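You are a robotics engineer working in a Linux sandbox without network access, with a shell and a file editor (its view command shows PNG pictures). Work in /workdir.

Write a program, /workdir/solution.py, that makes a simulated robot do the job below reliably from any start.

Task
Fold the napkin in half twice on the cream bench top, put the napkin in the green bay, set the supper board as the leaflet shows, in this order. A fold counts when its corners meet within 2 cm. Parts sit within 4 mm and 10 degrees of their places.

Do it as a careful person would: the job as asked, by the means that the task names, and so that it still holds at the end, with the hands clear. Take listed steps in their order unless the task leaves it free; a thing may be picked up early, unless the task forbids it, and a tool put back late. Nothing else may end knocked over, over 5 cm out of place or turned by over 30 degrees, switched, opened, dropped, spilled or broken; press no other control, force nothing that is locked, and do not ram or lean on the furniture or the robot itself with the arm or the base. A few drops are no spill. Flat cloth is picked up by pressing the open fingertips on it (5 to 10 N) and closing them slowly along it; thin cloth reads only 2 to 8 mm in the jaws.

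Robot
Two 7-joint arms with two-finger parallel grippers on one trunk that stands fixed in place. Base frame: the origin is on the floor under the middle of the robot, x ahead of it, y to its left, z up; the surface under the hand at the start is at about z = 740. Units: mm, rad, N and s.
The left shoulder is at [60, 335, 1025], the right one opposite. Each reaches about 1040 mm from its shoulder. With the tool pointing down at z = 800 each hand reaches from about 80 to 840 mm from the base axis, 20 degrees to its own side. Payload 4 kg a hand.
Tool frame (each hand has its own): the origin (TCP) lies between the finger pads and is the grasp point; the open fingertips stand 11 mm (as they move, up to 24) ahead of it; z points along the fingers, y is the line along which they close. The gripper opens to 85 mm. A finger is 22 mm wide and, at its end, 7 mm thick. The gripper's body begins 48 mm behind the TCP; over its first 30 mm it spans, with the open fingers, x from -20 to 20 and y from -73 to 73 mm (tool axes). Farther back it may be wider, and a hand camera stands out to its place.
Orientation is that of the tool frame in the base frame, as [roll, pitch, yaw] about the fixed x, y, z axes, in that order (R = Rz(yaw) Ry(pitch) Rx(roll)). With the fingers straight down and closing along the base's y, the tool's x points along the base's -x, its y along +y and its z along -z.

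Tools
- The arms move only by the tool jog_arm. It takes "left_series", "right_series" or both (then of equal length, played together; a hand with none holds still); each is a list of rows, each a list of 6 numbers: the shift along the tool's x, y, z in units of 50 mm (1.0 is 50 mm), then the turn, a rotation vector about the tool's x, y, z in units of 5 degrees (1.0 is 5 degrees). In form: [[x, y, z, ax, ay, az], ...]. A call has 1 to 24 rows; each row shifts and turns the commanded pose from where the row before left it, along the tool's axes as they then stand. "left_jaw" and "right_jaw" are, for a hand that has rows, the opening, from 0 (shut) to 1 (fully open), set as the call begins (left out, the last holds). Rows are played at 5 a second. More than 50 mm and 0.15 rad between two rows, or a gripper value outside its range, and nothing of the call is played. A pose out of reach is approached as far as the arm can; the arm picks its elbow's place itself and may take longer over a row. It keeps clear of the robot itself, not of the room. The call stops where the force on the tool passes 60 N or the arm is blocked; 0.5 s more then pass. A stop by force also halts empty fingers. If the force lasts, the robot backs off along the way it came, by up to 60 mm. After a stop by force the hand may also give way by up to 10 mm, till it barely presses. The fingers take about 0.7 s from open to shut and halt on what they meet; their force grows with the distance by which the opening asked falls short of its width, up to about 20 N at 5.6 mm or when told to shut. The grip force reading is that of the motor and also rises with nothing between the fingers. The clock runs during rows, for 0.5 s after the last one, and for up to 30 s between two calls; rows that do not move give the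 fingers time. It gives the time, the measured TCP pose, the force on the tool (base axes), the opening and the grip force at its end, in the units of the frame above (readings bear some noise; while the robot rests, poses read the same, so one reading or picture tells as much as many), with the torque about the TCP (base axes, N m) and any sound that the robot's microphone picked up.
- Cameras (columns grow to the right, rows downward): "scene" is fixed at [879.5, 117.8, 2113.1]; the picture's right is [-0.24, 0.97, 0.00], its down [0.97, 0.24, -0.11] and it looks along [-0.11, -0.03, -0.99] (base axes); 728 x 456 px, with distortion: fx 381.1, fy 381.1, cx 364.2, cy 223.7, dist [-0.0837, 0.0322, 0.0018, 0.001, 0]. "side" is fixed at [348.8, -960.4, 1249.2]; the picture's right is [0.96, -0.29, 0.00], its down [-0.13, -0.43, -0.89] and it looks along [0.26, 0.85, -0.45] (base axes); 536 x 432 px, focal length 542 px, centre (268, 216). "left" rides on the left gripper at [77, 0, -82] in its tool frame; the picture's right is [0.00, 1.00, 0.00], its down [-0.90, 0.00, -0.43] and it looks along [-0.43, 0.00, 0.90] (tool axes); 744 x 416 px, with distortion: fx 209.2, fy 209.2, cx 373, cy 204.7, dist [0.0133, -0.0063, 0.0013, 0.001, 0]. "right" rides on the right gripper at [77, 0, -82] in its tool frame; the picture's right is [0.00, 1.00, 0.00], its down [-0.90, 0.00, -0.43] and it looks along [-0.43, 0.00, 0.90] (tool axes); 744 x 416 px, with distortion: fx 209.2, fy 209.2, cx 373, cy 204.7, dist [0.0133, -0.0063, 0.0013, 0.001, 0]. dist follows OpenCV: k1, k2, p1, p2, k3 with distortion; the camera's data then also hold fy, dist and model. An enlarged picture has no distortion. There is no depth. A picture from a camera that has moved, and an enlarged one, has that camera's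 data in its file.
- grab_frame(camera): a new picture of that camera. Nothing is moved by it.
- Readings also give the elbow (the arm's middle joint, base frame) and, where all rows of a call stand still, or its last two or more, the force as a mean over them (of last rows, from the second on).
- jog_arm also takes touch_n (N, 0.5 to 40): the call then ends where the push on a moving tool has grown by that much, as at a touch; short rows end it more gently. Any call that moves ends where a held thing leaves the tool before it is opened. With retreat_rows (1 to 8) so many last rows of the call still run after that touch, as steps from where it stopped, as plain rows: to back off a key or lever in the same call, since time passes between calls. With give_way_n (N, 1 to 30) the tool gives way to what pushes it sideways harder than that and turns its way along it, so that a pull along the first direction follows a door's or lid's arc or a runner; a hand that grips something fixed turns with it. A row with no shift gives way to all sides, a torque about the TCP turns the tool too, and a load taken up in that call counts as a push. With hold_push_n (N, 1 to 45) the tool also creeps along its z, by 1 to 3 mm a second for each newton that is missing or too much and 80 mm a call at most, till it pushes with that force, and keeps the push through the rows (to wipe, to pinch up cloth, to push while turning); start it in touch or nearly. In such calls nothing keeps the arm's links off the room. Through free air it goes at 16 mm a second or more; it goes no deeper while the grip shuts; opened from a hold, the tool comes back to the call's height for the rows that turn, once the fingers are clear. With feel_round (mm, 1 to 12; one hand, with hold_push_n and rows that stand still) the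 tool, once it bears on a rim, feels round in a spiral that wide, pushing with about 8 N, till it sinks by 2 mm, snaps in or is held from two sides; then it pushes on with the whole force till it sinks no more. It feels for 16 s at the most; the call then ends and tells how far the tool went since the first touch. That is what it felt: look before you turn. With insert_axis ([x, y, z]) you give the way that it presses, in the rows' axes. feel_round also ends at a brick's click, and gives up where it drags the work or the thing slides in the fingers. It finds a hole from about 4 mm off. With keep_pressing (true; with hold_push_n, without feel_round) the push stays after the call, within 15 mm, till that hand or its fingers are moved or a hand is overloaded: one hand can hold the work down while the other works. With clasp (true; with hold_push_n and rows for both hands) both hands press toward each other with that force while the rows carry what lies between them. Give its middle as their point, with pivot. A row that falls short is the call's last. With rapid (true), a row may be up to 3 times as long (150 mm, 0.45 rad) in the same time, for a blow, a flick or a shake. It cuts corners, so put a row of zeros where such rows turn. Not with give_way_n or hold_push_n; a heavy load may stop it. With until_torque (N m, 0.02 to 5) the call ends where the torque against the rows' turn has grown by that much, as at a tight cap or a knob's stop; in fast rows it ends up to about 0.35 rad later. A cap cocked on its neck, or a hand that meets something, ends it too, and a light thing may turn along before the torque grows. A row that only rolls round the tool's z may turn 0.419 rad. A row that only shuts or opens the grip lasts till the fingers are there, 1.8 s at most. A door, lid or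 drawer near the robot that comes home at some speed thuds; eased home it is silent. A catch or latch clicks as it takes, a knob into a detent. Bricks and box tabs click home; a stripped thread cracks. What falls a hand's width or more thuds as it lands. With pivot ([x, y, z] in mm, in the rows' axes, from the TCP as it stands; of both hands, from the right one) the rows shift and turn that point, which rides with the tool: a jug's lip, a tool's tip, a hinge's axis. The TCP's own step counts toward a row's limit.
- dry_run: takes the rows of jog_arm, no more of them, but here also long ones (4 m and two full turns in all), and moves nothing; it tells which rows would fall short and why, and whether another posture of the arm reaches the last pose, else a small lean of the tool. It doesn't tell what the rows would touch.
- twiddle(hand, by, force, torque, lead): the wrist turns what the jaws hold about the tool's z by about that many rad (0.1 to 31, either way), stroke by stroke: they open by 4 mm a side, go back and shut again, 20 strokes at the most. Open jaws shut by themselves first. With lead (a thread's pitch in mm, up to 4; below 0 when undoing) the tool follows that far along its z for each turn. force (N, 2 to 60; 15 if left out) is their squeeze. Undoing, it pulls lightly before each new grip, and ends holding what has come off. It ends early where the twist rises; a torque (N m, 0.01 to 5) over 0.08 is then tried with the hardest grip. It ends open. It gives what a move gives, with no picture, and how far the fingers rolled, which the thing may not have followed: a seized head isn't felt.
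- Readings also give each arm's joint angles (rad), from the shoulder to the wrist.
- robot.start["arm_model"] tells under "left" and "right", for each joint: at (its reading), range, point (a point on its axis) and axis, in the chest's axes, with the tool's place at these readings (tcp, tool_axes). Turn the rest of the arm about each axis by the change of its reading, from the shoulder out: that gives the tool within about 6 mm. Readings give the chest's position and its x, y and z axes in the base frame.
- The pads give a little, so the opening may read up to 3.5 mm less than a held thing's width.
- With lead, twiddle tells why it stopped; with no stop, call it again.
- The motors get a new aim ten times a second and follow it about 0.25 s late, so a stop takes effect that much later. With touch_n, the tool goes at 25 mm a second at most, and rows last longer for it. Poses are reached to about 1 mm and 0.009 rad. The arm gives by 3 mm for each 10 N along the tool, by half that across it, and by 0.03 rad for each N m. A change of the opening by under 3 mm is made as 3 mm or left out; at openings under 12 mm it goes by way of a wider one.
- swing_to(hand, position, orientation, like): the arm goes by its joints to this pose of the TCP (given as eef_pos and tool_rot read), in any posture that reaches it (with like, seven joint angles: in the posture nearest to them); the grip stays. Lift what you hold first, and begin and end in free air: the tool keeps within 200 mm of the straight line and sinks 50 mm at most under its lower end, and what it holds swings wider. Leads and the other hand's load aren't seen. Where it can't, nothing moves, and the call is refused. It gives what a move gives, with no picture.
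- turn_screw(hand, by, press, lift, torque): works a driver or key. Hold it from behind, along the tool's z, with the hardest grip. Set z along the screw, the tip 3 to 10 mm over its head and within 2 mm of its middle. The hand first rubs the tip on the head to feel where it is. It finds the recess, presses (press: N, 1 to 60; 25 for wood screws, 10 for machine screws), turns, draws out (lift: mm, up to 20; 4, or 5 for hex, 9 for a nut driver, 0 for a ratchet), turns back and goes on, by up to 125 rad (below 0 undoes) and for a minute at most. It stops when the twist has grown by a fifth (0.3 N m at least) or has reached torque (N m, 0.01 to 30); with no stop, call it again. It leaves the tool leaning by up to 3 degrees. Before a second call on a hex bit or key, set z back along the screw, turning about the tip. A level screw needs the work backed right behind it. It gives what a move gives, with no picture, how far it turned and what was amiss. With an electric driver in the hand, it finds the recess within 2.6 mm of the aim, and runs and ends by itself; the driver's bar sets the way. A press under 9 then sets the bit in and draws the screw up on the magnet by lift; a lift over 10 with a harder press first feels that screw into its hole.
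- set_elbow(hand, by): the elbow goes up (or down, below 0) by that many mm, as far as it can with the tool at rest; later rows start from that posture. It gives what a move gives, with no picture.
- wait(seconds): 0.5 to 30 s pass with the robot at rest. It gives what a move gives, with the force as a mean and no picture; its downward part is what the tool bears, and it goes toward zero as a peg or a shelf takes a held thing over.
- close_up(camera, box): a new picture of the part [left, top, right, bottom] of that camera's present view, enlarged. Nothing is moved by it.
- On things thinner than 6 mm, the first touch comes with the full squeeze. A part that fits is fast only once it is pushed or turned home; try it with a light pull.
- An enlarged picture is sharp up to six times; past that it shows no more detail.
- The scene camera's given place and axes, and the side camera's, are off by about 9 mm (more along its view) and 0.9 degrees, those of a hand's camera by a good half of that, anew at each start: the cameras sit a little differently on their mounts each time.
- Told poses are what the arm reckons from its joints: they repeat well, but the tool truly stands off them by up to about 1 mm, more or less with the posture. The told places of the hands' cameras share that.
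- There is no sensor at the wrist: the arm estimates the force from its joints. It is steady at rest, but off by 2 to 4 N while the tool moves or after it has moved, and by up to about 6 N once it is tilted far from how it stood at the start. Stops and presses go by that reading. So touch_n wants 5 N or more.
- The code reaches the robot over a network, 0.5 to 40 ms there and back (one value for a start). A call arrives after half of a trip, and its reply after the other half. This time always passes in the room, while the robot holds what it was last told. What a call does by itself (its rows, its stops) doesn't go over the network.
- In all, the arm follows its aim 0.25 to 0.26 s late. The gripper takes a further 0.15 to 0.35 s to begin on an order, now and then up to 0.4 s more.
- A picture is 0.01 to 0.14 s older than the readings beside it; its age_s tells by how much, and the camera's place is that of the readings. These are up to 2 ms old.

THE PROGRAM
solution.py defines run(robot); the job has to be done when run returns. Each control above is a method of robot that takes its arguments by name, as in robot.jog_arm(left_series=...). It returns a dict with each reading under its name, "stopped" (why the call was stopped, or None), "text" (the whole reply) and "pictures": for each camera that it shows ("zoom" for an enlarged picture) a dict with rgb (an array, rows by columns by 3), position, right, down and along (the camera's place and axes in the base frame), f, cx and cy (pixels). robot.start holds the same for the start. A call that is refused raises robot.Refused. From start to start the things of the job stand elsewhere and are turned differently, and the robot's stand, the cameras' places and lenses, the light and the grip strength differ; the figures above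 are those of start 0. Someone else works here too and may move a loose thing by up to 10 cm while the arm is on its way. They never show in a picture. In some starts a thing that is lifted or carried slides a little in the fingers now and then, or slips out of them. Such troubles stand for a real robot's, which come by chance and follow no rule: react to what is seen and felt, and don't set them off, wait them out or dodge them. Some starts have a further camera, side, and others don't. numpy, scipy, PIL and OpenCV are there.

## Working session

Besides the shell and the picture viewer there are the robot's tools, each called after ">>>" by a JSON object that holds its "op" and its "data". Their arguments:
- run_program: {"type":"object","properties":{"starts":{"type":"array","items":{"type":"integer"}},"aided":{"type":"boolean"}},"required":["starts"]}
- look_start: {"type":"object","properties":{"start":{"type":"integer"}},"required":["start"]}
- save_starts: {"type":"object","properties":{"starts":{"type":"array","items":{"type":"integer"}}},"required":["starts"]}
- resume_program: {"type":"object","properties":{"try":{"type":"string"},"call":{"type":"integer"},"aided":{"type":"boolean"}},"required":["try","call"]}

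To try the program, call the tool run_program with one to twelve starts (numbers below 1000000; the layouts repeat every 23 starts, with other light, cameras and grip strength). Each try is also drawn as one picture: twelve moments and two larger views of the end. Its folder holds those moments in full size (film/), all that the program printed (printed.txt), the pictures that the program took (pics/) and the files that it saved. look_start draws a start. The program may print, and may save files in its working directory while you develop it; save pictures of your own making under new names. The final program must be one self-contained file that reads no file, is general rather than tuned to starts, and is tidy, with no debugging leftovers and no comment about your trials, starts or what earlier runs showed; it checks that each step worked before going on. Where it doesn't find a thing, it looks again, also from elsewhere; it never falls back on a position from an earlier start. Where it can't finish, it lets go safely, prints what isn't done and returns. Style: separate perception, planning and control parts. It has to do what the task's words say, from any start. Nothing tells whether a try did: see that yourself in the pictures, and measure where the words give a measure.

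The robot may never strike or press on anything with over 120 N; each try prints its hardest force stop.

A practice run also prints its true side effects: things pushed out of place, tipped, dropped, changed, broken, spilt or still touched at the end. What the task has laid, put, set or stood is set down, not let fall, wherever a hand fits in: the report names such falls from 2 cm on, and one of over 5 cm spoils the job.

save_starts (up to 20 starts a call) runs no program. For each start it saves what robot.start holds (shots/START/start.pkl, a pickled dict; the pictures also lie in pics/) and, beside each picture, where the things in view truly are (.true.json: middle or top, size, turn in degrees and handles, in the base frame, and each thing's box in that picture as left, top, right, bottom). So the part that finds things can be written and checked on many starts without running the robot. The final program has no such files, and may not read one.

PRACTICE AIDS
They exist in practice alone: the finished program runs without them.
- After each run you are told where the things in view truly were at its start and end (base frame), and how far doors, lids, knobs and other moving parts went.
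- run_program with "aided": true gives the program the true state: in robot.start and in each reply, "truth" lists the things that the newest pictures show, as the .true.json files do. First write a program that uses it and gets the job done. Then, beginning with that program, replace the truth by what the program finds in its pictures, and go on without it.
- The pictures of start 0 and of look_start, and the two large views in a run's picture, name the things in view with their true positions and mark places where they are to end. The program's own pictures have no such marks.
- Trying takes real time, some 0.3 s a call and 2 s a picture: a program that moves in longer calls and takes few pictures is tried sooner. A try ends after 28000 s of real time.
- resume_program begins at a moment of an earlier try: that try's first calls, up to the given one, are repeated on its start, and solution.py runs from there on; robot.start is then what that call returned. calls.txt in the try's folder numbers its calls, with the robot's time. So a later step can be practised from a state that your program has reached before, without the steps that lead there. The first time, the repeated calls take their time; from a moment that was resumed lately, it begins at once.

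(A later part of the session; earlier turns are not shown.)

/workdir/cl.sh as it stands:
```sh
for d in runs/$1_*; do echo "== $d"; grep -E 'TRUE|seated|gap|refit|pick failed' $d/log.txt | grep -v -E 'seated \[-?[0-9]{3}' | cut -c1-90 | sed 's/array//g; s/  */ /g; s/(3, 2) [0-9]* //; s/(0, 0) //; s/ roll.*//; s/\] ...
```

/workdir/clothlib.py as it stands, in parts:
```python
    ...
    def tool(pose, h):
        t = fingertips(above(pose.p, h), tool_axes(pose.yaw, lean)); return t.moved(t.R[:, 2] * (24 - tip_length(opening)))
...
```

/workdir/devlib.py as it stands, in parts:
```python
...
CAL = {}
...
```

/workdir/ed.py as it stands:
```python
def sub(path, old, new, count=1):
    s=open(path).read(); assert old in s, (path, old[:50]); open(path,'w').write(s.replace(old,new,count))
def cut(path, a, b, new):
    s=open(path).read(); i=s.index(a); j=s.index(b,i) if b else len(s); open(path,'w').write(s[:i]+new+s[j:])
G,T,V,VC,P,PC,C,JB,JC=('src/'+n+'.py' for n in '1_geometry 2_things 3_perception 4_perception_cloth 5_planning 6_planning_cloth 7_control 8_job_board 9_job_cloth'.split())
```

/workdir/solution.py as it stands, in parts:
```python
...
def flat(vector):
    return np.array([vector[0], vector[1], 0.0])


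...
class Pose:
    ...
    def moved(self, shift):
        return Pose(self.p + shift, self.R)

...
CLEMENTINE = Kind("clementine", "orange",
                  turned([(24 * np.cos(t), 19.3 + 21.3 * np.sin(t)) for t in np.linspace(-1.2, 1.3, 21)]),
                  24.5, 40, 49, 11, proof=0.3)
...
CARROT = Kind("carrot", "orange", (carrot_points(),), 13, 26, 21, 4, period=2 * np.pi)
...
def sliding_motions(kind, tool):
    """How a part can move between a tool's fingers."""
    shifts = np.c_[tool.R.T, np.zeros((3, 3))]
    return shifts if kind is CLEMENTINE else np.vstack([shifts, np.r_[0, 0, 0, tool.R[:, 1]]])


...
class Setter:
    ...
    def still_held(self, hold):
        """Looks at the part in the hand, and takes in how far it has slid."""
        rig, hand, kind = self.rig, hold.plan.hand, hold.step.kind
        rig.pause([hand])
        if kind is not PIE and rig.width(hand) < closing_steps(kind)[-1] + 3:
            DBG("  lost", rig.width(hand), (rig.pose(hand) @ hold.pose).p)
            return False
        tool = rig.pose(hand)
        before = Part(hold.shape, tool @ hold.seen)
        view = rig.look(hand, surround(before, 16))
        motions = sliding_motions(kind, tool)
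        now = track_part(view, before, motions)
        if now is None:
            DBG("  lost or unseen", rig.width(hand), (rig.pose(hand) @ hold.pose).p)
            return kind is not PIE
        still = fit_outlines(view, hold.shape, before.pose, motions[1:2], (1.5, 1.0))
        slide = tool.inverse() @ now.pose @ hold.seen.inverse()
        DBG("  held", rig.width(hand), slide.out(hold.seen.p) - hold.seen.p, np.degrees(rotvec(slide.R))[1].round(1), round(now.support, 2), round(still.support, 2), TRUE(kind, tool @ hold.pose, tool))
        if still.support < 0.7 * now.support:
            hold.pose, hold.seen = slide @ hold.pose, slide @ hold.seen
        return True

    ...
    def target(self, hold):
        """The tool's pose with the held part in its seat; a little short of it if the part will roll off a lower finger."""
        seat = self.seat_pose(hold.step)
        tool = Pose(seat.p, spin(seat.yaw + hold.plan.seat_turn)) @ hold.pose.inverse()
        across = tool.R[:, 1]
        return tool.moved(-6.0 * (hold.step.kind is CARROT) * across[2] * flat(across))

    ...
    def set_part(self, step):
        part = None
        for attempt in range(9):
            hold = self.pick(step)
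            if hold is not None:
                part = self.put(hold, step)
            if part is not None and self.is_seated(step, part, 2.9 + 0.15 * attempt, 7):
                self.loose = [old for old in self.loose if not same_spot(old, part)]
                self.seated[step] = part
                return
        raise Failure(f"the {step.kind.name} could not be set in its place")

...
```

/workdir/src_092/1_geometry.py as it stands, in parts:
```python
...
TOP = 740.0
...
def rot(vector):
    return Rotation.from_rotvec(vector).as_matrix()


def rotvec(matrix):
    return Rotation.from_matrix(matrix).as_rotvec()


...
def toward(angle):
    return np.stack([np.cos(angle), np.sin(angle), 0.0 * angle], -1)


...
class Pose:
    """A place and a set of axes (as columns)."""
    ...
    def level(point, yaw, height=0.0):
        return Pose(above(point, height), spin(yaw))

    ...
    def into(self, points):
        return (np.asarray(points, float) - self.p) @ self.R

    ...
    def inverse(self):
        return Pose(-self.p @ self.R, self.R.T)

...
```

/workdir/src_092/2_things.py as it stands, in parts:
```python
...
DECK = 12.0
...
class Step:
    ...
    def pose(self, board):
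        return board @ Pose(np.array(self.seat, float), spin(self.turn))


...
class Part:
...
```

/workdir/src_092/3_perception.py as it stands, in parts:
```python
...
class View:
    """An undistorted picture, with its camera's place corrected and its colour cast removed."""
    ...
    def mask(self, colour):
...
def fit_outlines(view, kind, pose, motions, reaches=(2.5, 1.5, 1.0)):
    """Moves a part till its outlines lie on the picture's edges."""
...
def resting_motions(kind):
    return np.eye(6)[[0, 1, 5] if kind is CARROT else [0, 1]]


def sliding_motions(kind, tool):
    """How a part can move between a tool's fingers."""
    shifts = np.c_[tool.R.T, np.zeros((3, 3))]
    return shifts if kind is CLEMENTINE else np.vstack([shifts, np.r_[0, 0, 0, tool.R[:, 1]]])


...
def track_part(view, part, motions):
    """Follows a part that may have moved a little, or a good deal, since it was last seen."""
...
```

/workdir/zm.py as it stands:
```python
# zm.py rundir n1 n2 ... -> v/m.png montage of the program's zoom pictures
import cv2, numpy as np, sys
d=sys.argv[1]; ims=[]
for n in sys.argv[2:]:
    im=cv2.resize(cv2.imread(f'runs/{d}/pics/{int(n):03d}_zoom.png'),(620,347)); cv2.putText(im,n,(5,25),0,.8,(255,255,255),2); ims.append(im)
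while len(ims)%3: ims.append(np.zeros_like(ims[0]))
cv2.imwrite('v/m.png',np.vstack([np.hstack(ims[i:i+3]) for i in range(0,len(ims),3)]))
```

```bash
cd /workdir && grep -A8 'approach carrot' runs/093_start71/log.txt | cut -c1-120; cat > p5.py <<'EOF'
from ed import *
sub(V, '''    """How a part can move between a tool's fingers."""''', '''    """How a part can be seen to move between a tool's fingers."""''')
sub(V, "return shifts if kind is CLEMENTINE else", "return shifts if kind in (CLEMENTINE, CARROT) else")
sub(JB, "tool.moved(-6.0 * (hold.step.kind is CARROT) * across[2] * flat(across))", "tool.moved(-np.clip(12 * across[2], -2.8, 2.8) * flat(across)) if hold.step.kind is CARROT else tool")
sub(JB, "2.9 + 0.15 * attempt, 7", "3.1 + 0.12 * attempt, 7")
EOF
python3 p5.py; python3 final.py
cp solution.py sol_097.py
```

```text
  approach carrot right (array([1.4, 0.2, 0. ]), 1.0)
  hold 20.6 30.2 (array([-0. ,  0.3,  0. ]), 0.77)
  held 20.6 [-0.3 -0.   0.6] -0.4 0.83 0.82 ('true', array([-0.5,  0.4,  0. ]))
  lift [22, 29, 29, 29, 29, 29, 29, 30]
  held 20.3 [-3.1 -0.1  0.5] -1.6 0.78 0.65 ('true', array([-3.9,  0.4, -0.2]))
  held 20.3 [-3.4  0.1  0.3] -1.4 0.8 0.62 ('true', array([-3.2,  0.4,  0.4]))
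  refit (3, 2) 110 [-0.2 -0.5  0. ]
  gap (0, 0) [0.1 0.2 1.5] [-0.2, -0.5, 2.2]
  refit (3, 2) 188 [0.2 0.1 0. ]
--
  approach carrot right (array([0. , 0.1, 0. ]), 0.85)
  hold 20.6 30.6 (array([ 0.4, -0. ,  0. ]), 0.83)
  held 20.6 [ 0.4  0.3 -0.3] 0.1 0.87 0.85 ('true', array([-0.4,  0.8,  0.3]))
  lift [29, 29, 29, 29, 29, 29, 29, 25]
  held 20.6 [-1.4  0.1  3.2] -3.3 0.87 0.78 ('true', array([ 0.2, -0.1, -0.5]))
  held 20.6 [-1.4 -0.1  3.3] -3.1 0.87 0.77 ('true', array([0.2, 0.8, 0.3]))
  gap (0, 0) [ 0.  -0.1  0.1] [-0.8, 0.8, 2.4]
carrot 620.2 True
  seated [141.4  42.  -12. ] 89 1.0
  approach carrot right (array([ 0.1, -0.2,  0. ]), 1.0)
  hold 20.6 32.0 (array([ 0.2,  0. , -0. ]), 0.82)
  held 20.6 [-0.3 -0.4 -0.2] -0.1 0.83 0.82 ('true', array([ 0. , -0.1, -0.8]))
  lift [21, 29, 29, 29, 29, 29, 29, 30]
  held 20.6 [ 1.4  0.  -3. ] 2.7 0.87 0.83 ('true', array([ 0.3, -0.4, -0.6]))
  held 20.6 [ 1.3 -0.  -3.1] 2.5 0.85 0.8 ('true', array([ 0.3,  0.5, -0.7]))
  refit (3, 2) 125 [ 0.1 -0.   0. ]
  gap (0, 0) [ 0.3 -0.   1.5] [-1.3, 0.2, 1.8]
  refit (3, 2) 195 [0.  0.1 0. ]
undefined set()
unused set()
lines 2533 longest 138
```

```bash
cd /workdir && cat runs/093_start71/pics/007_zoom.json | head -c 600; cat > t40.py <<'EOF'
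import sys,re,os,glob,json
exec(compile(open('sol_097.py').read(),'s','exec'))
np.set_printoptions(precision=1,suppress=True,legacy='1.25')
CAM=Pose(np.array([77.,0,-82]),rot(rotvec(np.array([[0,1,0],[-.902,0,-.432],[-.432,0,.902]]).T)))
for d in sys.argv[1:]:
    log=open(f'runs/{d}/log.txt').read(); CAL={}
    m=re.search(r'^CAL.*$',log,re.M)
    if not m: continue
    exec(m.group(0)); cal=list(CAL.values())[0]
    blocks=re.findall(r"approach carrot (left|right).*?\n((?:.*\n)*?)carrot ",log)
    if not blocks: continue
    hand=blocks[0][0]; trues=[re.findall(r"'true', array\((.*?)\)",b) for _,b in blocks]
    def load(f):
        j=json.load(open(f[:-3]+'json')); j['rgb']=cv2.imread(f)[...,::-1]
        return View(j,np.array(cal[hand][0]),np.array(cal[hand][1]))
    fs=sorted(glob.glob(f'runs/{d}/pics/*_zoom.png')); k=0; i=len(fs)//3
    while i<len(fs)-3:
        j=json.load(open(fs[i][:-3]+'json')); i+=1
        if j['position'][2]>TOP+150: continue
        v=load(fs[i-1]); tool=v.told@CAM.inverse(); tip=tool.out([0,0,20])
        if not 5<tip[2]-TOP<26 or v.mask('orange').mean()<.02: continue
        h=0 if tip[2]-TOP<16 else DECK
        c=[track_part(v,Part(CARROT,Pose.level(tip+4*toward(tool.yaw+t),tool.yaw+t,h)),resting_motions(CARROT)) for t in (0,np.pi)]
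        c=max([p for p in c if p],key=lambda p:p.support,default=None)
        if c is None or c.support<.6: continue
        seen=tool.inverse()@fit_outlines(v,CARROT,c.pose,sliding_motions(CARROT,tool)).pose
        out=[]
        for q in range(3):
            v=load(fs[i+q]); tool=v.told@CAM.inverse(); mo=sliding_motions(CARROT,tool)
            now=track_part(v,Part(CARROT,tool@seen),mo); still=fit_outlines(v,CARROT,tool@seen,mo[1:2],(1.5,1.))
            if q: out.append(now and f'{tool.into(now.pose.p)-seen.p} {now.support:.2f}/{still.support:.2f}')
        print(d,out,trues[k][0:3:2] if k<len(trues) else ''); k+=1; i+=3
EOF
python3 t40.py $(ls runs | grep -E '^09[23]_') 2>&1 | cut -c1-170
```

```text
{"position": [401.8, 121.8, 2069.3], "right": [-0.2567, -0.9665, 0.0], "down": [-0.9523, 0.253, -0.1706], "along": [0.1648, -0.0438, -0.9853], "f": 529.3, "cx": 365.0, "cy": 223.3, "age_s": 0.027}092_start46 ['[ 0.4  0.2 -0.6] 0.88/0.92', '[ 0.5  0.2 -0.7] 0.87/0.87'] ['[-0.2,  1.3,  0.2]', '[ 0. ,  0.8, -0.4]']
092_start51 ['[ 0.2  0.3 -0.5] 0.85/0.80', '[ 0.2  0.3 -0.5] 0.87/0.85'] ['[ 0.1,  1.1, -0.3]', '[0.4, 0.7, 0.1]']
092_start55 ['[ 0.2  0.2 -0.7] 0.87/0.87', '[ 0.4  0.2 -0.8] 0.87/0.87'] ['[-0.7,  0.9,  0. ]', '[ 0.5,  1. , -0. ]']
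092_start56 ['[ 0.4 -0.  -0.5] 0.92/0.92', '[ 0.4 -0.1 -0.5] 0.92/0.92'] ['[ 1.1, -1.1, -0.7]', '[ 1.6,  0.4, -0.1]']
092_start56 ['[ 0.3 -0.1 -0.3] 0.90/0.92', '[ 0.3 -0.1 -0.3] 0.92/0.92'] ['[ 0.6,  0.6, -0.4]', '[-0.5, -0.4,  0.4]']
092_start57 ['[ 0.3  0.1 -0.5] 0.78/0.80', '[ 0.4  0.  -0.6] 0.78/0.78'] ['[-1.7,  1. , -0. ]', '[-0.7,  2.3,  0.3]']
092_start58 ['[-1.4  0.5 -0.3] 0.83/0.62', '[-1.4  0.5 -0.2] 0.83/0.65'] ['[-0.2,  0.8,  0.3]', '[-2.3,  0.5,  0.3]']
092_start60 ['[ 0.5  0.  -1. ] 0.70/0.70', '[ 0.3  0.1 -0.7] 0.70/0.70'] ['[ 0.1,  1.4, -0.3]', '[-0.4,  0.9,  0.2]']
092_start61 ['[ 0.7 -0.  -0.4] 0.90/0.90', '[ 0.7 -0.  -0.5] 0.88/0.92'] ['[-0.6,  0.3, -0.8]', '[-0.1, -0.2, -0.5]']
092_start62 ['[ 0.   0.2 -0.3] 0.87/0.90', '[ 0.2  0.2 -0.4] 0.90/0.90'] ['[-0.3, -0. ,  0.1]', '[-0.5,  0.5,  0.1]']
092_start65 ['[ 0.3  0.1 -0.5] 0.85/0.87', '[ 0.2  0.1 -0.4] 0.85/0.87'] ['[-0.3,  0.6,  0.3]', '[ 0.3,  1. , -0.7]']
092_start65 ['[-0.4 -0.   0.5] 0.83/0.80', '[-0.4 -0.   0.5] 0.83/0.82'] ['[-0.3,  1.2,  0.6]', '[-0.9, -0. ,  0.4]']
092_start65 ['[ 0.2  0.1 -0.5] 0.83/0.87', '[ 0.1  0.1 -0.5] 0.87/0.85'] ['[-0.4,  1. , -0.1]', '[-0.4,  1.7, -0.4]']
092_start66 ['[ 0.5  0.1 -0.7] 0.93/0.92', '[ 0.3  0.1 -0.6] 0.92/0.93'] ['[-0.9,  0.6, -0.2]', '[-0.8,  0.2, -0. ]']
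093_start47 ['[ 0.2  0.2 -0.6] 0.83/0.85', '[ 0.2  0.2 -0.6] 0.83/0.88'] ['[-0. ,  0.4, -0.6]', '[-0.7,  0. , -0.4]']
093_start47 ['[-0.4 -0.1  0.4] 0.95/0.95', '[-0.5 -0.1  0.4] 0.90/0.87'] ['[-0.7,  0.1, -0.3]', '[-0.2,  0.6, -0.2]']
093_start47 ['[ 0.2  0.2 -0.7] 0.82/0.85', '[ 0.2  0.2 -0.8] 0.85/0.87'] ['[-0.3, -0.8, -0.4]', '[-0.1,  0.2, -0.3]']
093_start56 ['[ 0.5 -0.  -0.5] 0.90/0.90', '[ 0.4 -0.  -0.5] 0.88/0.88'] ['[ 0.9, -0.7, -0.5]', '[ 1.8,  0.3, -0.3]']
093_start56 ['[-0.7 -0.1  0.7] 0.87/0.82', '[-0.7 -0.1  0.7] 0.87/0.82'] ['[ 2. ,  0. , -0.7]', '[ 1.7, -1.4, -0.5]']
093_start56 ['[ 0.5 -0.  -0.6] 0.88/0.88', '[ 0.5 -0.  -0.5] 0.90/0.92'] ['[ 1.5, -1. , -0.4]', '[ 1.7, -0.1, -0.5]']
093_start71 ['[-2.8  0.1 -0.8] 0.80/0.62', '[-2.7  0.1 -0.8] 0.85/0.62'] ['[-0.5,  0.4,  0. ]', '[-3.2,  0.4,  0.4]']
093_start71 ['[-0.5 -0.   0.7] 0.87/0.82', '[-0.5 -0.   0.7] 0.87/0.82'] ['[-0.4,  0.8,  0.3]', '[0.2, 0.8, 0.3]']
093_start71 ['[ 0.4  0.2 -0.8] 0.82/0.87', '[ 0.4  0.2 -0.8] 0.85/0.85'] ['[ 0. , -0.1, -0.8]', '[ 0.3,  0.5, -0.7]']
093_start72 ['[ 0.4  0.3 -0.5] 0.85/0.83', '[ 0.3  0.3 -0.4] 0.82/0.82'] ['[ 0.2,  0.3, -0.6]', '[-0. ,  0.1,  0.2]']
093_start73 ['[ 0.2  0.1 -0.7] 0.85/0.83', '[ 0.2  0.1 -0.8] 0.82/0.85'] ['[-0.3,  0.5,  0.2]', '[ 0.1,  0.2, -0. ]']
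093_start75 ['[ 0.3  0.2 -0.4] 0.85/0.85', '[ 0.4  0.2 -0.5] 0.83/0.78'] ['[ 0.4,  0.4, -0.1]', '[0.5, 1.1, 0.3]']
093_start76 ['[ 0.4  0.1 -0.6] 0.82/0.77', '[ 0.3  0.1 -0.6] 0.82/0.77'] ['[ 0.5, -0.7, -0.5]', '[-0.7,  0.4,  0. ]']
093_start77 ['[ 0.3  0.2 -0.6] 0.83/0.83', '[ 0.3  0.2 -0.5] 0.85/0.83'] ['[ 0. ,  1. , -0.4]', '[ 0.3, -0.6, -0.1]']
093_start82 ['[ 0.2  0.2 -0.1] 0.87/0.88', '[0.1 0.2 0. ] 0.88/0.88'] ['[ 0.2, -0.2, -0.2]', '[ 0.3,  0.3, -0.1]']
093_start84 ['[-0.6  0.7 -1.1] 0.63/0.60', '[-1.   0.7 -0.2] 0.60/0.62'] ['[ 0.3, -0.6, -0.1]', '[-1.9, -0.9, -2. ]']
093_start84 ['[ 0.6  0.  -0.5] 0.85/0.92', '[ 0.6  0.  -0.5] 0.92/0.93'] ['[ 0.1, -1.1, -0.2]', '[-0.3, -0.2, -0.7]']
093_start84 ['[ 0.8 -0.1 -0.6] 0.87/0.87', '[ 0.9 -0.  -0.6] 0.87/0.87'] ['[-0.1,  0.6, -0.7]', '[-0.6, -0.9, -0.8]']
093_start86 ['[ 0.3  0.1 -0.8] 0.88/0.87', '[ 0.3  0.1 -0.8] 0.90/0.87'] ['[0.1, 0.7, 0.1]', '[0.2, 1.1, 0.2]']
093_start89 ['[ 0.8  0.2 -0.9] 0.95/0.88', '[ 0.7  0.1 -0.9] 0.92/0.90'] ['[0.7, 0.3, 0.1]', '[1.1, 0.3, 0.3]']
```

```bash
cd /workdir && grep -A11 'approach carrot' runs/092_start65/log.txt | cut -c1-140 | head -14; cat > p6.py <<'EOF'
from ed import *
sub(JB, "if still.support < 0.7 * now.support:", "if still.support < (0.85 if kind is CARROT else 0.7) * now.support:")
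EOF
python3 p6.py; python3 final.py; cp solution.py sol_097.py
```

```text
  approach carrot right (array([0.3, 0.1, 0. ]), 1.0)
  hold 20.7 26.9 (array([ 0.2, -0.9, -0. ]), 0.77)
  held 20.7 [-0.3 -0.1  0.3] -0.6 0.85 0.83 ('true', array([-0.3,  0.6,  0.3]))
  lift 54.0
  held 20.7 [ 0.7  0.1 -1.7] 1.3 0.85 0.8 ('true', array([-0.4,  1.3, -0.5]))
  held 20.7 [ 0.3  0.1 -1.5] 0.9 0.85 0.78 ('true', array([ 0.3,  1. , -0.7]))
  refit (3, 2) 118 [-1.1 -0.1  0. ]
   NOTE 361 {'stopped in row 8 (right hand)': "the force on the tool changed by as much as was asked; the commanded pose now lies on the row
  gap (0, 0) [0.8 0.8 1.7] [2.0, 0.8, 2.2]
carrot 583.4 True
  seated [-4.9 -0.5  0. ] 0 1.0
  approach carrot right (array([ 0.1, -0.2,  0. ]), 1.0)
   NOTE 375 {'stopped in row 9 (right hand)': "the force on the tool changed by as much as was asked; the commanded pose now lies on the row
  hold 20.7 29.0 (array([ 0.4, -0.4,  0. ]), 0.83)
undefined set()
unused set()
lines 2533 longest 138
```

>>> {"op": "run_program", "data": {"starts": [100,101,102,103,104,105,106,107,108,109,110,111]}}

```text
start 100: the program ran to its end; ended at 729 s after 512 calls; force stops 0; side effects: none; picture: runs/097_start100/film.png
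truly, at the start (base frame, mm): napkin middle [660.0, 403.0, 755.0], its own corners [[689.0, 443.0, 741.0], [745.0, 377.0, 743.0], [669.0, 308.0, 741.0], [543.0, 480.0, 741.0]], 37% lying open; cream bench top top [840.0, 130.0, 740.0], turned -90.0 degrees; green bay top [730.0, 60.0, 752.0], turned -90.0 degrees; milk bottle middle [545.0, -205.0, 786.0], turned 152.0 degrees; candle holder middle [557.0, 162.0, 757.0], turned -35.0 degrees; clementine middle [516.0, -15.0, 760.0], turned 139.0 degrees; mince pie middle [545.0, -128.0, 751.0], turned -96.0 degrees; mince pie middle [637.0, -373.0, 751.0], turned 87.0 degrees; candle middle [595.0, 33.0, 766.0], turned 41.0 degrees; candle ring middle [528.0, 69.0, 744.0], turned 59.0 degrees; carrot middle [674.0, -282.0, 749.0], turned -3.0 degrees; candle rest middle [555.0, -290.0, 748.0], turned -90.0 degrees; supper board middle [730.0, -40.0, 753.0], turned -90.0 degrees
truly, at the end (base frame, mm): napkin middle [725.0, 67.0, 758.0], its own corners [[644.0, 137.0, 754.0], [652.0, 133.0, 759.0], [644.0, 134.0, 753.0], [644.0, 144.0, 754.0]], 25% lying open; cream bench top top [840.0, 130.0, 740.0], turned -90.0 degrees; green bay top [730.0, 60.0, 752.0], turned -90.0 degrees; milk bottle middle [797.0, -91.0, 798.0], turned 152.0 degrees; candle holder middle [798.0, -200.0, 769.0], turned -94.0 degrees; clementine middle [765.0, -145.0, 772.0], turned 121.0 degrees; mince pie middle [718.0, -200.0, 763.0], turned -92.0 degrees; mince pie middle [718.0, -90.0, 763.0], turned -162.0 degrees; candle middle [798.0, -200.0, 796.0], turned 29.0 degrees; candle ring middle [798.0, -200.0, 790.0], turned 28.0 degrees; carrot middle [652.0, -145.0, 761.0], turned -90.0 degrees

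start 101: the program ran to its end; ended at 750 s after 515 calls; force stops 0; side effects: none; picture: runs/097_start101/film.png
truly, at the start (base frame, mm): napkin middle [692.0, 393.0, 757.0], its own corners [[718.0, 434.0, 741.0], [776.0, 372.0, 752.0], [712.0, 326.0, 741.0], [578.0, 474.0, 741.0]], 32% lying open; cream bench top top [840.0, 130.0, 740.0], turned -90.0 degrees; green bay top [730.0, 60.0, 752.0], turned -90.0 degrees; milk bottle middle [576.0, -398.0, 786.0], turned -138.0 degrees; candle holder middle [544.0, 67.0, 757.0], turned -37.0 degrees; clementine middle [568.0, -17.0, 760.0], turned -148.0 degrees; mince pie middle [576.0, -121.0, 751.0], turned 172.0 degrees; mince pie middle [695.0, -391.0, 751.0], turned -126.0 degrees; candle middle [843.0, -342.0, 766.0], turned 44.0 degrees; candle ring middle [605.0, 215.0, 744.0], turned 100.0 degrees; carrot middle [681.0, -294.0, 749.0], turned 10.0 degrees; candle rest middle [555.0, -290.0, 748.0], turned -90.0 degrees; supper board middle [730.0, -40.0, 753.0], turned -90.0 degrees
truly, at the end (base frame, mm): napkin middle [721.0, 68.0, 754.0], its own corners [[645.0, 142.0, 758.0], [648.0, 139.0, 759.0], [643.0, 143.0, 754.0], [644.0, 147.0, 753.0]], 27% lying open; cream bench top top [840.0, 130.0, 740.0], turned -90.0 degrees; green bay top [730.0, 60.0, 752.0], turned -90.0 degrees; milk bottle middle [797.0, -91.0, 798.0], turned -115.0 degrees; candle holder middle [797.0, -200.0, 769.0], turned -95.0 degrees; clementine middle [765.0, -145.0, 772.0], turned -160.0 degrees; mince pie middle [717.0, -200.0, 763.0], turned -161.0 degrees; mince pie middle [718.0, -91.0, 763.0], turned -18.0 degrees; candle middle [797.0, -201.0, 796.0], turned 55.0 degrees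; candle ring middle [796.0, -201.0, 790.0], turned 92.0 degrees; carrot middle [652.0, -145.0, 761.0], turned -90.0 degrees

start 102: the program ran to its end; ended at 792 s after 541 calls; force stops 0; side effects: none; picture: runs/097_start102/film.png
truly, at the start (base frame, mm): napkin middle [674.0, 239.0, 755.0], its own corners [[711.0, 274.0, 741.0], [757.0, 208.0, 752.0], [683.0, 139.0, 741.0], [564.0, 319.0, 741.0]], 35% lying open; cream bench top top [840.0, 30.0, 740.0], turned -90.0 degrees; green bay top [762.0, -252.0, 752.0], turned 93.0 degrees; milk bottle middle [644.0, -483.0, 786.0], turned -134.0 degrees; candle holder middle [562.0, -15.0, 757.0], turned -120.0 degrees; clementine middle [575.0, -113.0, 760.0], turned -84.0 degrees; mince pie middle [586.0, -213.0, 751.0], turned -72.0 degrees; mince pie middle [574.0, -307.0, 751.0], turned -66.0 degrees; candle middle [839.0, -455.0, 766.0], turned 6.0 degrees; candle ring middle [534.0, 66.0, 744.0], turned 114.0 degrees; carrot middle [667.0, -416.0, 749.0], turned -1.0 degrees; candle rest middle [555.0, -390.0, 748.0], turned -90.0 degrees; supper board middle [756.0, -152.0, 753.0], turned 93.0 degrees
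truly, at the end (base frame, mm): napkin middle [754.0, -243.0, 754.0], its own corners [[672.0, -174.0, 755.0], [675.0, -176.0, 758.0], [674.0, -172.0, 753.0], [672.0, -170.0, 754.0]], 26% lying open; cream bench top top [840.0, 30.0, 740.0], turned -90.0 degrees; green bay top [762.0, -252.0, 752.0], turned 93.0 degrees; milk bottle middle [685.0, -106.0, 798.0], turned -101.0 degrees; candle holder middle [678.0, 3.0, 769.0], turned -109.0 degrees; clementine middle [715.0, -49.0, 772.0], turned -87.0 degrees; mince pie middle [765.0, -101.0, 763.0], turned -123.0 degrees; mince pie middle [759.0, 9.0, 763.0], turned -51.0 degrees; candle middle [678.0, 3.0, 796.0], turned 38.0 degrees; candle ring middle [678.0, 3.0, 790.0], turned 96.0 degrees; carrot middle [830.0, -43.0, 762.0], turned 95.0 degrees

start 103: the program ran to its end; ended at 768 s after 533 calls; force stops 0; side effects: none; picture: runs/097_start103/film.png
truly, at the start (base frame, mm): napkin middle [694.0, 276.0, 755.0], its own corners [[724.0, 315.0, 741.0], [779.0, 255.0, 745.0], [718.0, 152.0, 743.0], [599.0, 364.0, 741.0]], 33% lying open; cream bench top top [840.0, 30.0, 740.0], turned -90.0 degrees; green bay top [730.0, -40.0, 752.0], turned -90.0 degrees; milk bottle middle [604.0, -476.0, 786.0], turned 127.0 degrees; candle holder middle [582.0, -57.0, 757.0], turned 175.0 degrees; clementine middle [544.0, -134.0, 760.0], turned -94.0 degrees; mince pie middle [569.0, -215.0, 751.0], turned 65.0 degrees; mince pie middle [552.0, -315.0, 751.0], turned 88.0 degrees; candle middle [772.0, -388.0, 766.0], turned 94.0 degrees; candle ring middle [560.0, 22.0, 744.0], turned 45.0 degrees; carrot middle [710.0, -460.0, 749.0], turned 9.0 degrees; candle rest middle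 [555.0, -390.0, 748.0], turned -90.0 degrees; supper board middle [730.0, -140.0, 753.0], turned -90.0 degrees
truly, at the end (base frame, mm): napkin middle [722.0, -33.0, 754.0], its own corners [[643.0, 38.0, 756.0], [647.0, 39.0, 757.0], [645.0, 41.0, 753.0], [644.0, 44.0, 754.0]], 26% lying open; cream bench top top [840.0, 30.0, 740.0], turned -90.0 degrees; green bay top [730.0, -40.0, 752.0], turned -90.0 degrees; milk bottle middle [798.0, -190.0, 798.0], turned 150.0 degrees; candle holder middle [798.0, -301.0, 769.0], turned 132.0 degrees; clementine middle [765.0, -245.0, 772.0], turned -112.0 degrees; mince pie middle [717.0, -300.0, 763.0], turned 54.0 degrees; mince pie middle [719.0, -191.0, 763.0], turned -162.0 degrees; candle middle [797.0, -301.0, 796.0], turned 106.0 degrees; candle ring middle [797.0, -302.0, 790.0], turned 30.0 degrees; carrot middle [650.0, -246.0, 761.0], turned -90.0 degrees

start 104: the program ran to its end; ended at 740 s after 522 calls; force stops 0; side effects: none; picture: runs/097_start104/film.png
truly, at the start (base frame, mm): napkin middle [661.0, 313.0, 756.0], its own corners [[699.0, 333.0, 741.0], [721.0, 259.0, 745.0], [661.0, 201.0, 741.0], [578.0, 415.0, 741.0]], 32% lying open; cream bench top top [840.0, 30.0, 740.0], turned -90.0 degrees; green bay top [730.0, -40.0, 752.0], turned -90.0 degrees; milk bottle middle [887.0, -368.0, 786.0], turned 152.0 degrees; candle holder middle [542.0, -38.0, 757.0], turned 69.0 degrees; clementine middle [566.0, -192.0, 760.0], turned -112.0 degrees; mince pie middle [614.0, -462.0, 751.0], turned 16.0 degrees; mince pie middle [557.0, -276.0, 751.0], turned -27.0 degrees; candle middle [800.0, -379.0, 766.0], turned -31.0 degrees; candle ring middle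 [537.0, 49.0, 744.0], turned 36.0 degrees; carrot middle [656.0, -388.0, 749.0], turned 1.0 degrees; candle rest middle [555.0, -390.0, 748.0], turned -90.0 degrees; supper board middle [730.0, -140.0, 753.0], turned -90.0 degrees
truly, at the end (base frame, mm): napkin middle [724.0, -31.0, 754.0], its own corners [[644.0, 41.0, 756.0], [647.0, 39.0, 757.0], [648.0, 45.0, 753.0], [648.0, 47.0, 754.0]], 26% lying open; cream bench top top [840.0, 30.0, 740.0], turned -90.0 degrees; green bay top [730.0, -40.0, 752.0], turned -90.0 degrees; milk bottle middle [798.0, -191.0, 798.0], turned 164.0 degrees; candle holder middle [797.0, -300.0, 769.0], turned 28.0 degrees; clementine middle [765.0, -245.0, 772.0], turned -125.0 degrees; mince pie middle [718.0, -190.0, 763.0], turned -18.0 degrees; mince pie middle [717.0, -300.0, 763.0], turned -18.0 degrees; candle middle [797.0, -300.0, 796.0], turned -2.0 degrees; candle ring middle [797.0, -300.0, 790.0], turned 31.0 degrees; carrot middle [652.0, -244.0, 761.0], turned -90.0 degrees

start 105: the program ran to its end; ended at 752 s after 507 calls; force stops 0; side effects: none; picture: runs/097_start105/film.png
truly, at the start (base frame, mm): napkin middle [662.0, 179.0, 755.0], its own corners [[688.0, 211.0, 741.0], [744.0, 184.0, 755.0], [686.0, 71.0, 741.0], [555.0, 270.0, 741.0]], 36% lying open; cream bench top top [840.0, -20.0, 740.0], turned -90.0 degrees; green bay top [730.0, -90.0, 752.0], turned -90.0 degrees; milk bottle middle [762.0, -494.0, 786.0], turned 173.0 degrees; candle holder middle [526.0, -106.0, 757.0], turned 55.0 degrees; clementine middle [568.0, -190.0, 760.0], turned 46.0 degrees; mince pie middle [555.0, -358.0, 751.0], turned 1.0 degrees; mince pie middle [650.0,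 -544.0, 751.0], turned 27.0 degrees; candle middle [574.0, -266.0, 766.0], turned 143.0 degrees; candle ring middle [516.0, 31.0, 744.0], turned 169.0 degrees; carrot middle [649.0, -446.0, 749.0], turned -3.0 degrees; candle rest middle [555.0, -440.0, 748.0], turned -90.0 degrees; supper board middle [730.0, -190.0, 753.0], turned -90.0 degrees
truly, at the end (base frame, mm): napkin middle [723.0, -81.0, 755.0], its own corners [[646.0, -5.0, 754.0], [651.0, -4.0, 755.0], [652.0, -9.0, 756.0], [644.0, -9.0, 753.0]], 26% lying open; cream bench top top [840.0, -20.0, 740.0], turned -90.0 degrees; green bay top [730.0, -90.0, 752.0], turned -90.0 degrees; milk bottle middle [798.0, -241.0, 798.0], turned -168.0 degrees; candle holder middle [798.0, -350.0, 769.0], turned 13.0 degrees; clementine middle [765.0, -295.0, 772.0], turned 15.0 degrees; mince pie middle [718.0, -350.0, 763.0], turned -18.0 degrees; mince pie middle [718.0, -240.0, 763.0], turned -18.0 degrees; candle middle [798.0, -350.0, 796.0], turned 136.0 degrees; candle ring middle [798.0, -350.0, 790.0], turned 147.0 degrees; carrot middle [651.0, -296.0, 761.0], turned -90.0 degrees; candle rest middle [555.0, -440.0, 748.0], turned -90.0 degrees

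start 106: the program ran to its end; ended at 747 s after 526 calls; force stops 0; side effects: none; picture: runs/097_start106/film.png
truly, at the start (base frame, mm): napkin middle [694.0, 251.0, 756.0], its own corners [[720.0, 286.0, 741.0], [774.0, 223.0, 747.0], [716.0, 141.0, 741.0], [591.0, 336.0, 741.0]], 36% lying open; cream bench top top [840.0, 30.0, 740.0], turned -90.0 degrees; green bay top [730.0, -40.0, 752.0], turned -90.0 degrees; milk bottle middle [871.0, -485.0, 786.0], turned -128.0 degrees; candle holder middle [554.0, -31.0, 757.0], turned -26.0 degrees; clementine middle [560.0, -184.0, 760.0], turned -33.0 degrees; mince pie middle [750.0, -488.0, 751.0], turned 84.0 degrees; mince pie middle [547.0, -307.0, 751.0], turned 68.0 degrees; candle middle [859.0, -392.0, 766.0], turned 101.0 degrees; candle ring middle [519.0, 95.0, 744.0], turned -33.0 degrees; carrot middle [756.0, -383.0, 749.0], turned -1.0 degrees; candle rest middle [555.0, -390.0, 748.0], turned -90.0 degrees; supper board middle [730.0, -140.0, 753.0], turned -90.0 degrees
truly, at the end (base frame, mm): napkin middle [723.0, -34.0, 755.0], its own corners [[646.0, 43.0, 755.0], [652.0, 43.0, 756.0], [652.0, 41.0, 757.0], [649.0, 47.0, 753.0]], 26% lying open; cream bench top top [840.0, 30.0, 740.0], turned -90.0 degrees; green bay top [730.0, -40.0, 752.0], turned -90.0 degrees; milk bottle middle [798.0, -190.0, 798.0], turned -104.0 degrees; candle holder middle [798.0, -301.0, 769.0], turned -67.0 degrees; clementine middle [765.0, -245.0, 772.0], turned -44.0 degrees; mince pie middle [718.0, -189.0, 763.0], turned 54.0 degrees; mince pie middle [719.0, -300.0, 763.0], turned 54.0 degrees; candle middle [798.0, -301.0, 796.0], turned 106.0 degrees; candle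 ring middle [798.0, -301.0, 790.0], turned -88.0 degrees; carrot middle [652.0, -245.0, 761.0], turned -90.0 degrees

start 107: the program ran to its end; ended at 972 s after 689 calls; force stops 0; side effects: none; picture: runs/097_start107/film.png
truly, at the start (base frame, mm): napkin middle [678.0, 380.0, 755.0], its own corners [[689.0, 426.0, 741.0], [766.0, 390.0, 741.0], [739.0, 265.0, 741.0], [550.0, 437.0, 741.0]], 35% lying open; cream bench top top [840.0, 130.0, 740.0], turned -90.0 degrees; green bay top [739.0, -119.0, 752.0], turned 85.0 degrees; milk bottle middle [865.0, -383.0, 786.0], turned -39.0 degrees; candle holder middle [581.0, 87.0, 757.0], turned -80.0 degrees; clementine middle [540.0, -89.0, 760.0], turned -168.0 degrees; mince pie middle [696.0, -371.0, 751.0], turned 137.0 degrees; mince pie middle [575.0, -176.0, 751.0], turned -79.0 degrees; candle middle [511.0, -29.0, 766.0], turned -147.0 degrees; candle ring middle [562.0, 232.0, 744.0], turned -71.0 degrees; carrot middle [727.0, -264.0, 749.0], turned 0.0 degrees; candle rest middle [555.0, -290.0, 748.0], turned -90.0 degrees; supper board middle [748.0, -19.0, 753.0], turned 85.0 degrees
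truly, at the end (base frame, mm): napkin middle [731.0, -110.0, 754.0], its own corners [[662.0, -31.0, 759.0], [663.0, -36.0, 758.0], [662.0, -26.0, 753.0], [660.0, -24.0, 755.0]], 26% lying open; cream bench top top [840.0, 130.0, 740.0], turned -90.0 degrees; green bay top [739.0, -119.0, 752.0], turned 85.0 degrees; milk bottle middle [685.0, 37.0, 798.0], turned -4.0 degrees; candle holder middle [695.0, 147.0, 769.0], turned -79.0 degrees; clementine middle [722.0, 89.0, 772.0], turned -149.0 degrees; mince pie middle [764.0, 29.0, 763.0], turned -131.0 degrees; mince pie middle [774.0, 139.0, 763.0], turned -60.0 degrees; candle middle [694.0, 146.0, 796.0], turned -129.0 degrees; candle ring middle [694.0, 146.0, 790.0], turned -98.0 degrees; carrot middle [835.0, 79.0, 762.0], turned 86.0 degrees

start 108: the program ran to its end; ended at 758 s after 535 calls; force stops 0; side effects: none; picture: runs/097_start108/film.png
truly, at the start (base frame, mm): napkin middle [653.0, 305.0, 755.0], its own corners [[686.0, 340.0, 740.0], [725.0, 260.0, 745.0], [661.0, 202.0, 741.0], [544.0, 399.0, 741.0]], 34% lying open; cream bench top top [840.0, 30.0, 740.0], turned -90.0 degrees; green bay top [730.0, -40.0, 752.0], turned -90.0 degrees; milk bottle middle [809.0, -423.0, 786.0], turned -115.0 degrees; candle holder middle [572.0, 5.0, 757.0], turned 126.0 degrees; clementine middle [555.0, -91.0, 760.0], turned -69.0 degrees; mince pie middle [566.0, -188.0, 751.0], turned 15.0 degrees; mince pie middle [564.0, -297.0, 751.0], turned -47.0 degrees; candle middle [573.0, -398.0, 766.0], turned 118.0 degrees; candle ring middle [577.0, 83.0, 744.0], turned 88.0 degrees; carrot middle [697.0, -406.0, 749.0], turned 31.0 degrees; candle rest middle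 [597.0, -418.0, 748.0], turned -116.0 degrees; supper board middle [730.0, -140.0, 753.0], turned -90.0 degrees
truly, at the end (base frame, mm): napkin middle [723.0, -48.0, 756.0], its own corners [[652.0, -125.0, 755.0], [653.0, -124.0, 760.0], [648.0, -127.0, 753.0], [648.0, -127.0, 754.0]], 26% lying open; cream bench top top [840.0, 30.0, 740.0], turned -90.0 degrees; green bay top [730.0, -40.0, 752.0], turned -90.0 degrees; milk bottle middle [797.0, -190.0, 798.0], turned -98.0 degrees; candle holder middle [797.0, -301.0, 769.0], turned 78.0 degrees; clementine middle [765.0, -245.0, 772.0], turned -87.0 degrees; mince pie middle [718.0, -300.0, 763.0], turned -18.0 degrees; mince pie middle [718.0, -190.0, 763.0], turned -90.0 degrees; candle middle [798.0, -300.0, 796.0], turned 129.0 degrees; candle ring middle [798.0, -301.0, 790.0], turned 29.0 degrees; carrot middle [652.0, -245.0, 761.0], turned -90.0 degrees

start 109: the program ran to its end; ended at 764 s after 533 calls; force stops 0; side effects: none; picture: runs/097_start109/film.png
truly, at the start (base frame, mm): napkin middle [644.0, 260.0, 755.0], its own corners [[670.0, 288.0, 741.0], [725.0, 228.0, 747.0], [664.0, 151.0, 741.0], [547.0, 359.0, 741.0]], 33% lying open; cream bench top top [840.0, -20.0, 740.0], turned -90.0 degrees; green bay top [730.0, -90.0, 752.0], turned -90.0 degrees; milk bottle middle [884.0, -475.0, 786.0], turned -41.0 degrees; candle holder middle [565.0, -53.0, 757.0], turned -102.0 degrees; clementine middle [572.0, 39.0, 760.0], turned -131.0 degrees; mince pie middle [616.0, -540.0, 751.0], turned 102.0 degrees; mince pie middle [782.0, -507.0, 751.0], turned 149.0 degrees; candle middle [552.0, -322.0, 766.0], turned -117.0 degrees; candle ring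 middle [542.0, -196.0, 744.0], turned -119.0 degrees; carrot middle [662.0, -458.0, 749.0], turned 9.0 degrees; candle rest middle [555.0, -440.0, 748.0], turned -90.0 degrees; supper board middle [730.0, -190.0, 753.0], turned -90.0 degrees
truly, at the end (base frame, mm): napkin middle [722.0, -97.0, 754.0], its own corners [[651.0, -175.0, 755.0], [651.0, -170.0, 757.0], [647.0, -174.0, 753.0], [643.0, -176.0, 754.0]], 26% lying open; cream bench top top [840.0, -20.0, 740.0], turned -90.0 degrees; green bay top [730.0, -90.0, 752.0], turned -90.0 degrees; milk bottle middle [798.0, -240.0, 798.0], turned -36.0 degrees; candle holder middle [797.0, -350.0, 769.0], turned -152.0 degrees; clementine middle [765.0, -295.0, 772.0], turned -162.0 degrees; mince pie middle [718.0, -240.0, 763.0], turned 53.0 degrees; mince pie middle [717.0, -349.0, 763.0], turned -162.0 degrees; candle middle [796.0, -350.0, 796.0], turned -117.0 degrees; candle ring middle [796.0, -350.0, 790.0], turned -148.0 degrees; carrot middle [652.0, -294.0, 761.0], turned -90.0 degrees; candle rest middle [555.0, -440.0, 748.0], turned -90.0 degrees

start 110: the program ran to its end; ended at 760 s after 523 calls; force stops 0; side effects: none; picture: runs/097_start110/film.png
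truly, at the start (base frame, mm): napkin middle [682.0, 228.0, 756.0], its own corners [[714.0, 276.0, 741.0], [754.0, 191.0, 743.0], [693.0, 154.0, 741.0], [586.0, 336.0, 741.0]], 33% lying open; cream bench top top [840.0, -70.0, 740.0], turned -90.0 degrees; green bay top [730.0, -140.0, 752.0], turned -90.0 degrees; milk bottle middle [878.0, -549.0, 786.0], turned 5.0 degrees; candle holder middle [545.0, -153.0, 757.0], turned 11.0 degrees; clementine middle [553.0, -233.0, 760.0], turned -90.0 degrees; mince pie middle [537.0, -352.0, 751.0], turned -63.0 degrees; mince pie middle [782.0, -513.0, 751.0], turned 120.0 degrees; candle middle [610.0, -549.0, 766.0], turned -123.0 degrees; candle ring middle [545.0, 40.0, 744.0], turned 165.0 degrees; carrot middle [656.0, -494.0, 749.0], turned 1.0 degrees; candle rest middle [555.0, -490.0, 748.0], turned -90.0 degrees; supper board middle [730.0, -240.0, 753.0], turned -90.0 degrees
truly, at the end (base frame, mm): napkin middle [725.0, -133.0, 756.0], its own corners [[645.0, -64.0, 753.0], [647.0, -63.0, 760.0], [649.0, -56.0, 753.0], [648.0, -58.0, 754.0]], 27% lying open; cream bench top top [840.0, -70.0, 740.0], turned -90.0 degrees; green bay top [730.0, -140.0, 752.0], turned -90.0 degrees; milk bottle middle [798.0, -289.0, 798.0], turned 17.0 degrees; candle holder middle [798.0, -400.0, 769.0], turned -27.0 degrees; clementine middle [765.0, -345.0, 772.0], turned -102.0 degrees; mince pie middle [717.0, -290.0, 763.0], turned -91.0 degrees; mince pie middle [718.0, -400.0, 763.0], turned 126.0 degrees; candle middle [798.0, -399.0, 796.0], turned -106.0 degrees; candle ring middle [798.0, -400.0, 790.0], turned 150.0 degrees; carrot middle [652.0, -346.0, 761.0], turned -90.0 degrees; candle rest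 middle [555.0, -490.0, 748.0], turned -90.0 degrees

start 111: the program ran to its end; ended at 793 s after 556 calls; force stops 0; side effects: none; picture: runs/097_start111/film.png
truly, at the start (base frame, mm): napkin middle [673.0, -253.0, 755.0], its own corners [[713.0, -270.0, 741.0], [672.0, -335.0, 744.0], [583.0, -325.0, 741.0], [705.0, -115.0, 743.0]], 33% lying open; cream bench top top [615.0, -573.0, 740.0], turned -135.0 degrees; green bay top [488.0, -544.0, 752.0], turned -135.0 degrees; milk bottle middle [234.0, -914.0, 786.0], turned 90.0 degrees; candle holder middle [387.0, -404.0, 757.0], turned -137.0 degrees; clementine middle [302.0, -497.0, 760.0], turned -101.0 degrees; mince pie middle [97.0, -780.0, 751.0], turned -143.0 degrees; mince pie middle [205.0, -598.0, 751.0], turned -124.0 degrees; candle middle [335.0, -950.0, 766.0], turned -99.0 degrees; candle ring middle [519.0, -333.0, 744.0], turned 3.0 degrees; carrot middle [244.0, -808.0, 749.0], turned -32.0 degrees; supper board middle [417.0, -615.0, 753.0], turned -135.0 degrees; candle rest middle [117.0, -668.0, 748.0], turned -135.0 degrees
truly, at the end (base frame, mm): napkin middle [489.0, -534.0, 754.0], its own corners [[489.0, -425.0, 754.0], [490.0, -425.0, 753.0], [488.0, -431.0, 757.0], [487.0, -428.0, 755.0]], 27% lying open; cream bench top top [615.0, -573.0, 740.0], turned -135.0 degrees; green bay top [488.0, -544.0, 752.0], turned -135.0 degrees; milk bottle middle [429.0, -699.0, 798.0], turned 117.0 degrees; candle holder middle [352.0, -776.0, 769.0], turned 173.0 degrees; clementine middle [368.0, -714.0, 772.0], turned -115.0 degrees; mince pie middle [296.0, -719.0, 763.0], turned -63.0 degrees; mince pie middle [374.0, -641.0, 763.0],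 turned -135.0 degrees; candle middle [352.0, -776.0, 796.0], turned -48.0 degrees; candle ring middle [351.0, -775.0, 790.0], turned -76.0 degrees; carrot middle [288.0, -634.0, 761.0], turned -135.0 degrees; supper board middle [417.0, -615.0, 753.0], turned -135.0 degrees; candle rest middle [117.0, -668.0, 748.0], turned -135.0 degrees
```

```bash
cd /workdir && ls runs | tail -20 && cmp solution.py sol_097.py && echo same && grep -n "DBG\|Spy" solution.py; wc -l solution.py; ls runs/097_start107; cat runs/097_start107/printed.txt
```

```text
094_start84
095_start1
095_start33
095_start56
095_start84
096_start1
096_start33
096_start56
097_start100
097_start101
097_start102
097_start103
097_start104
097_start105
097_start106
097_start107
097_start108
097_start109
097_start110
097_start111
same
2533 solution.py
calls.txt
film
film.png
pics
printed.txt
solution.py
```

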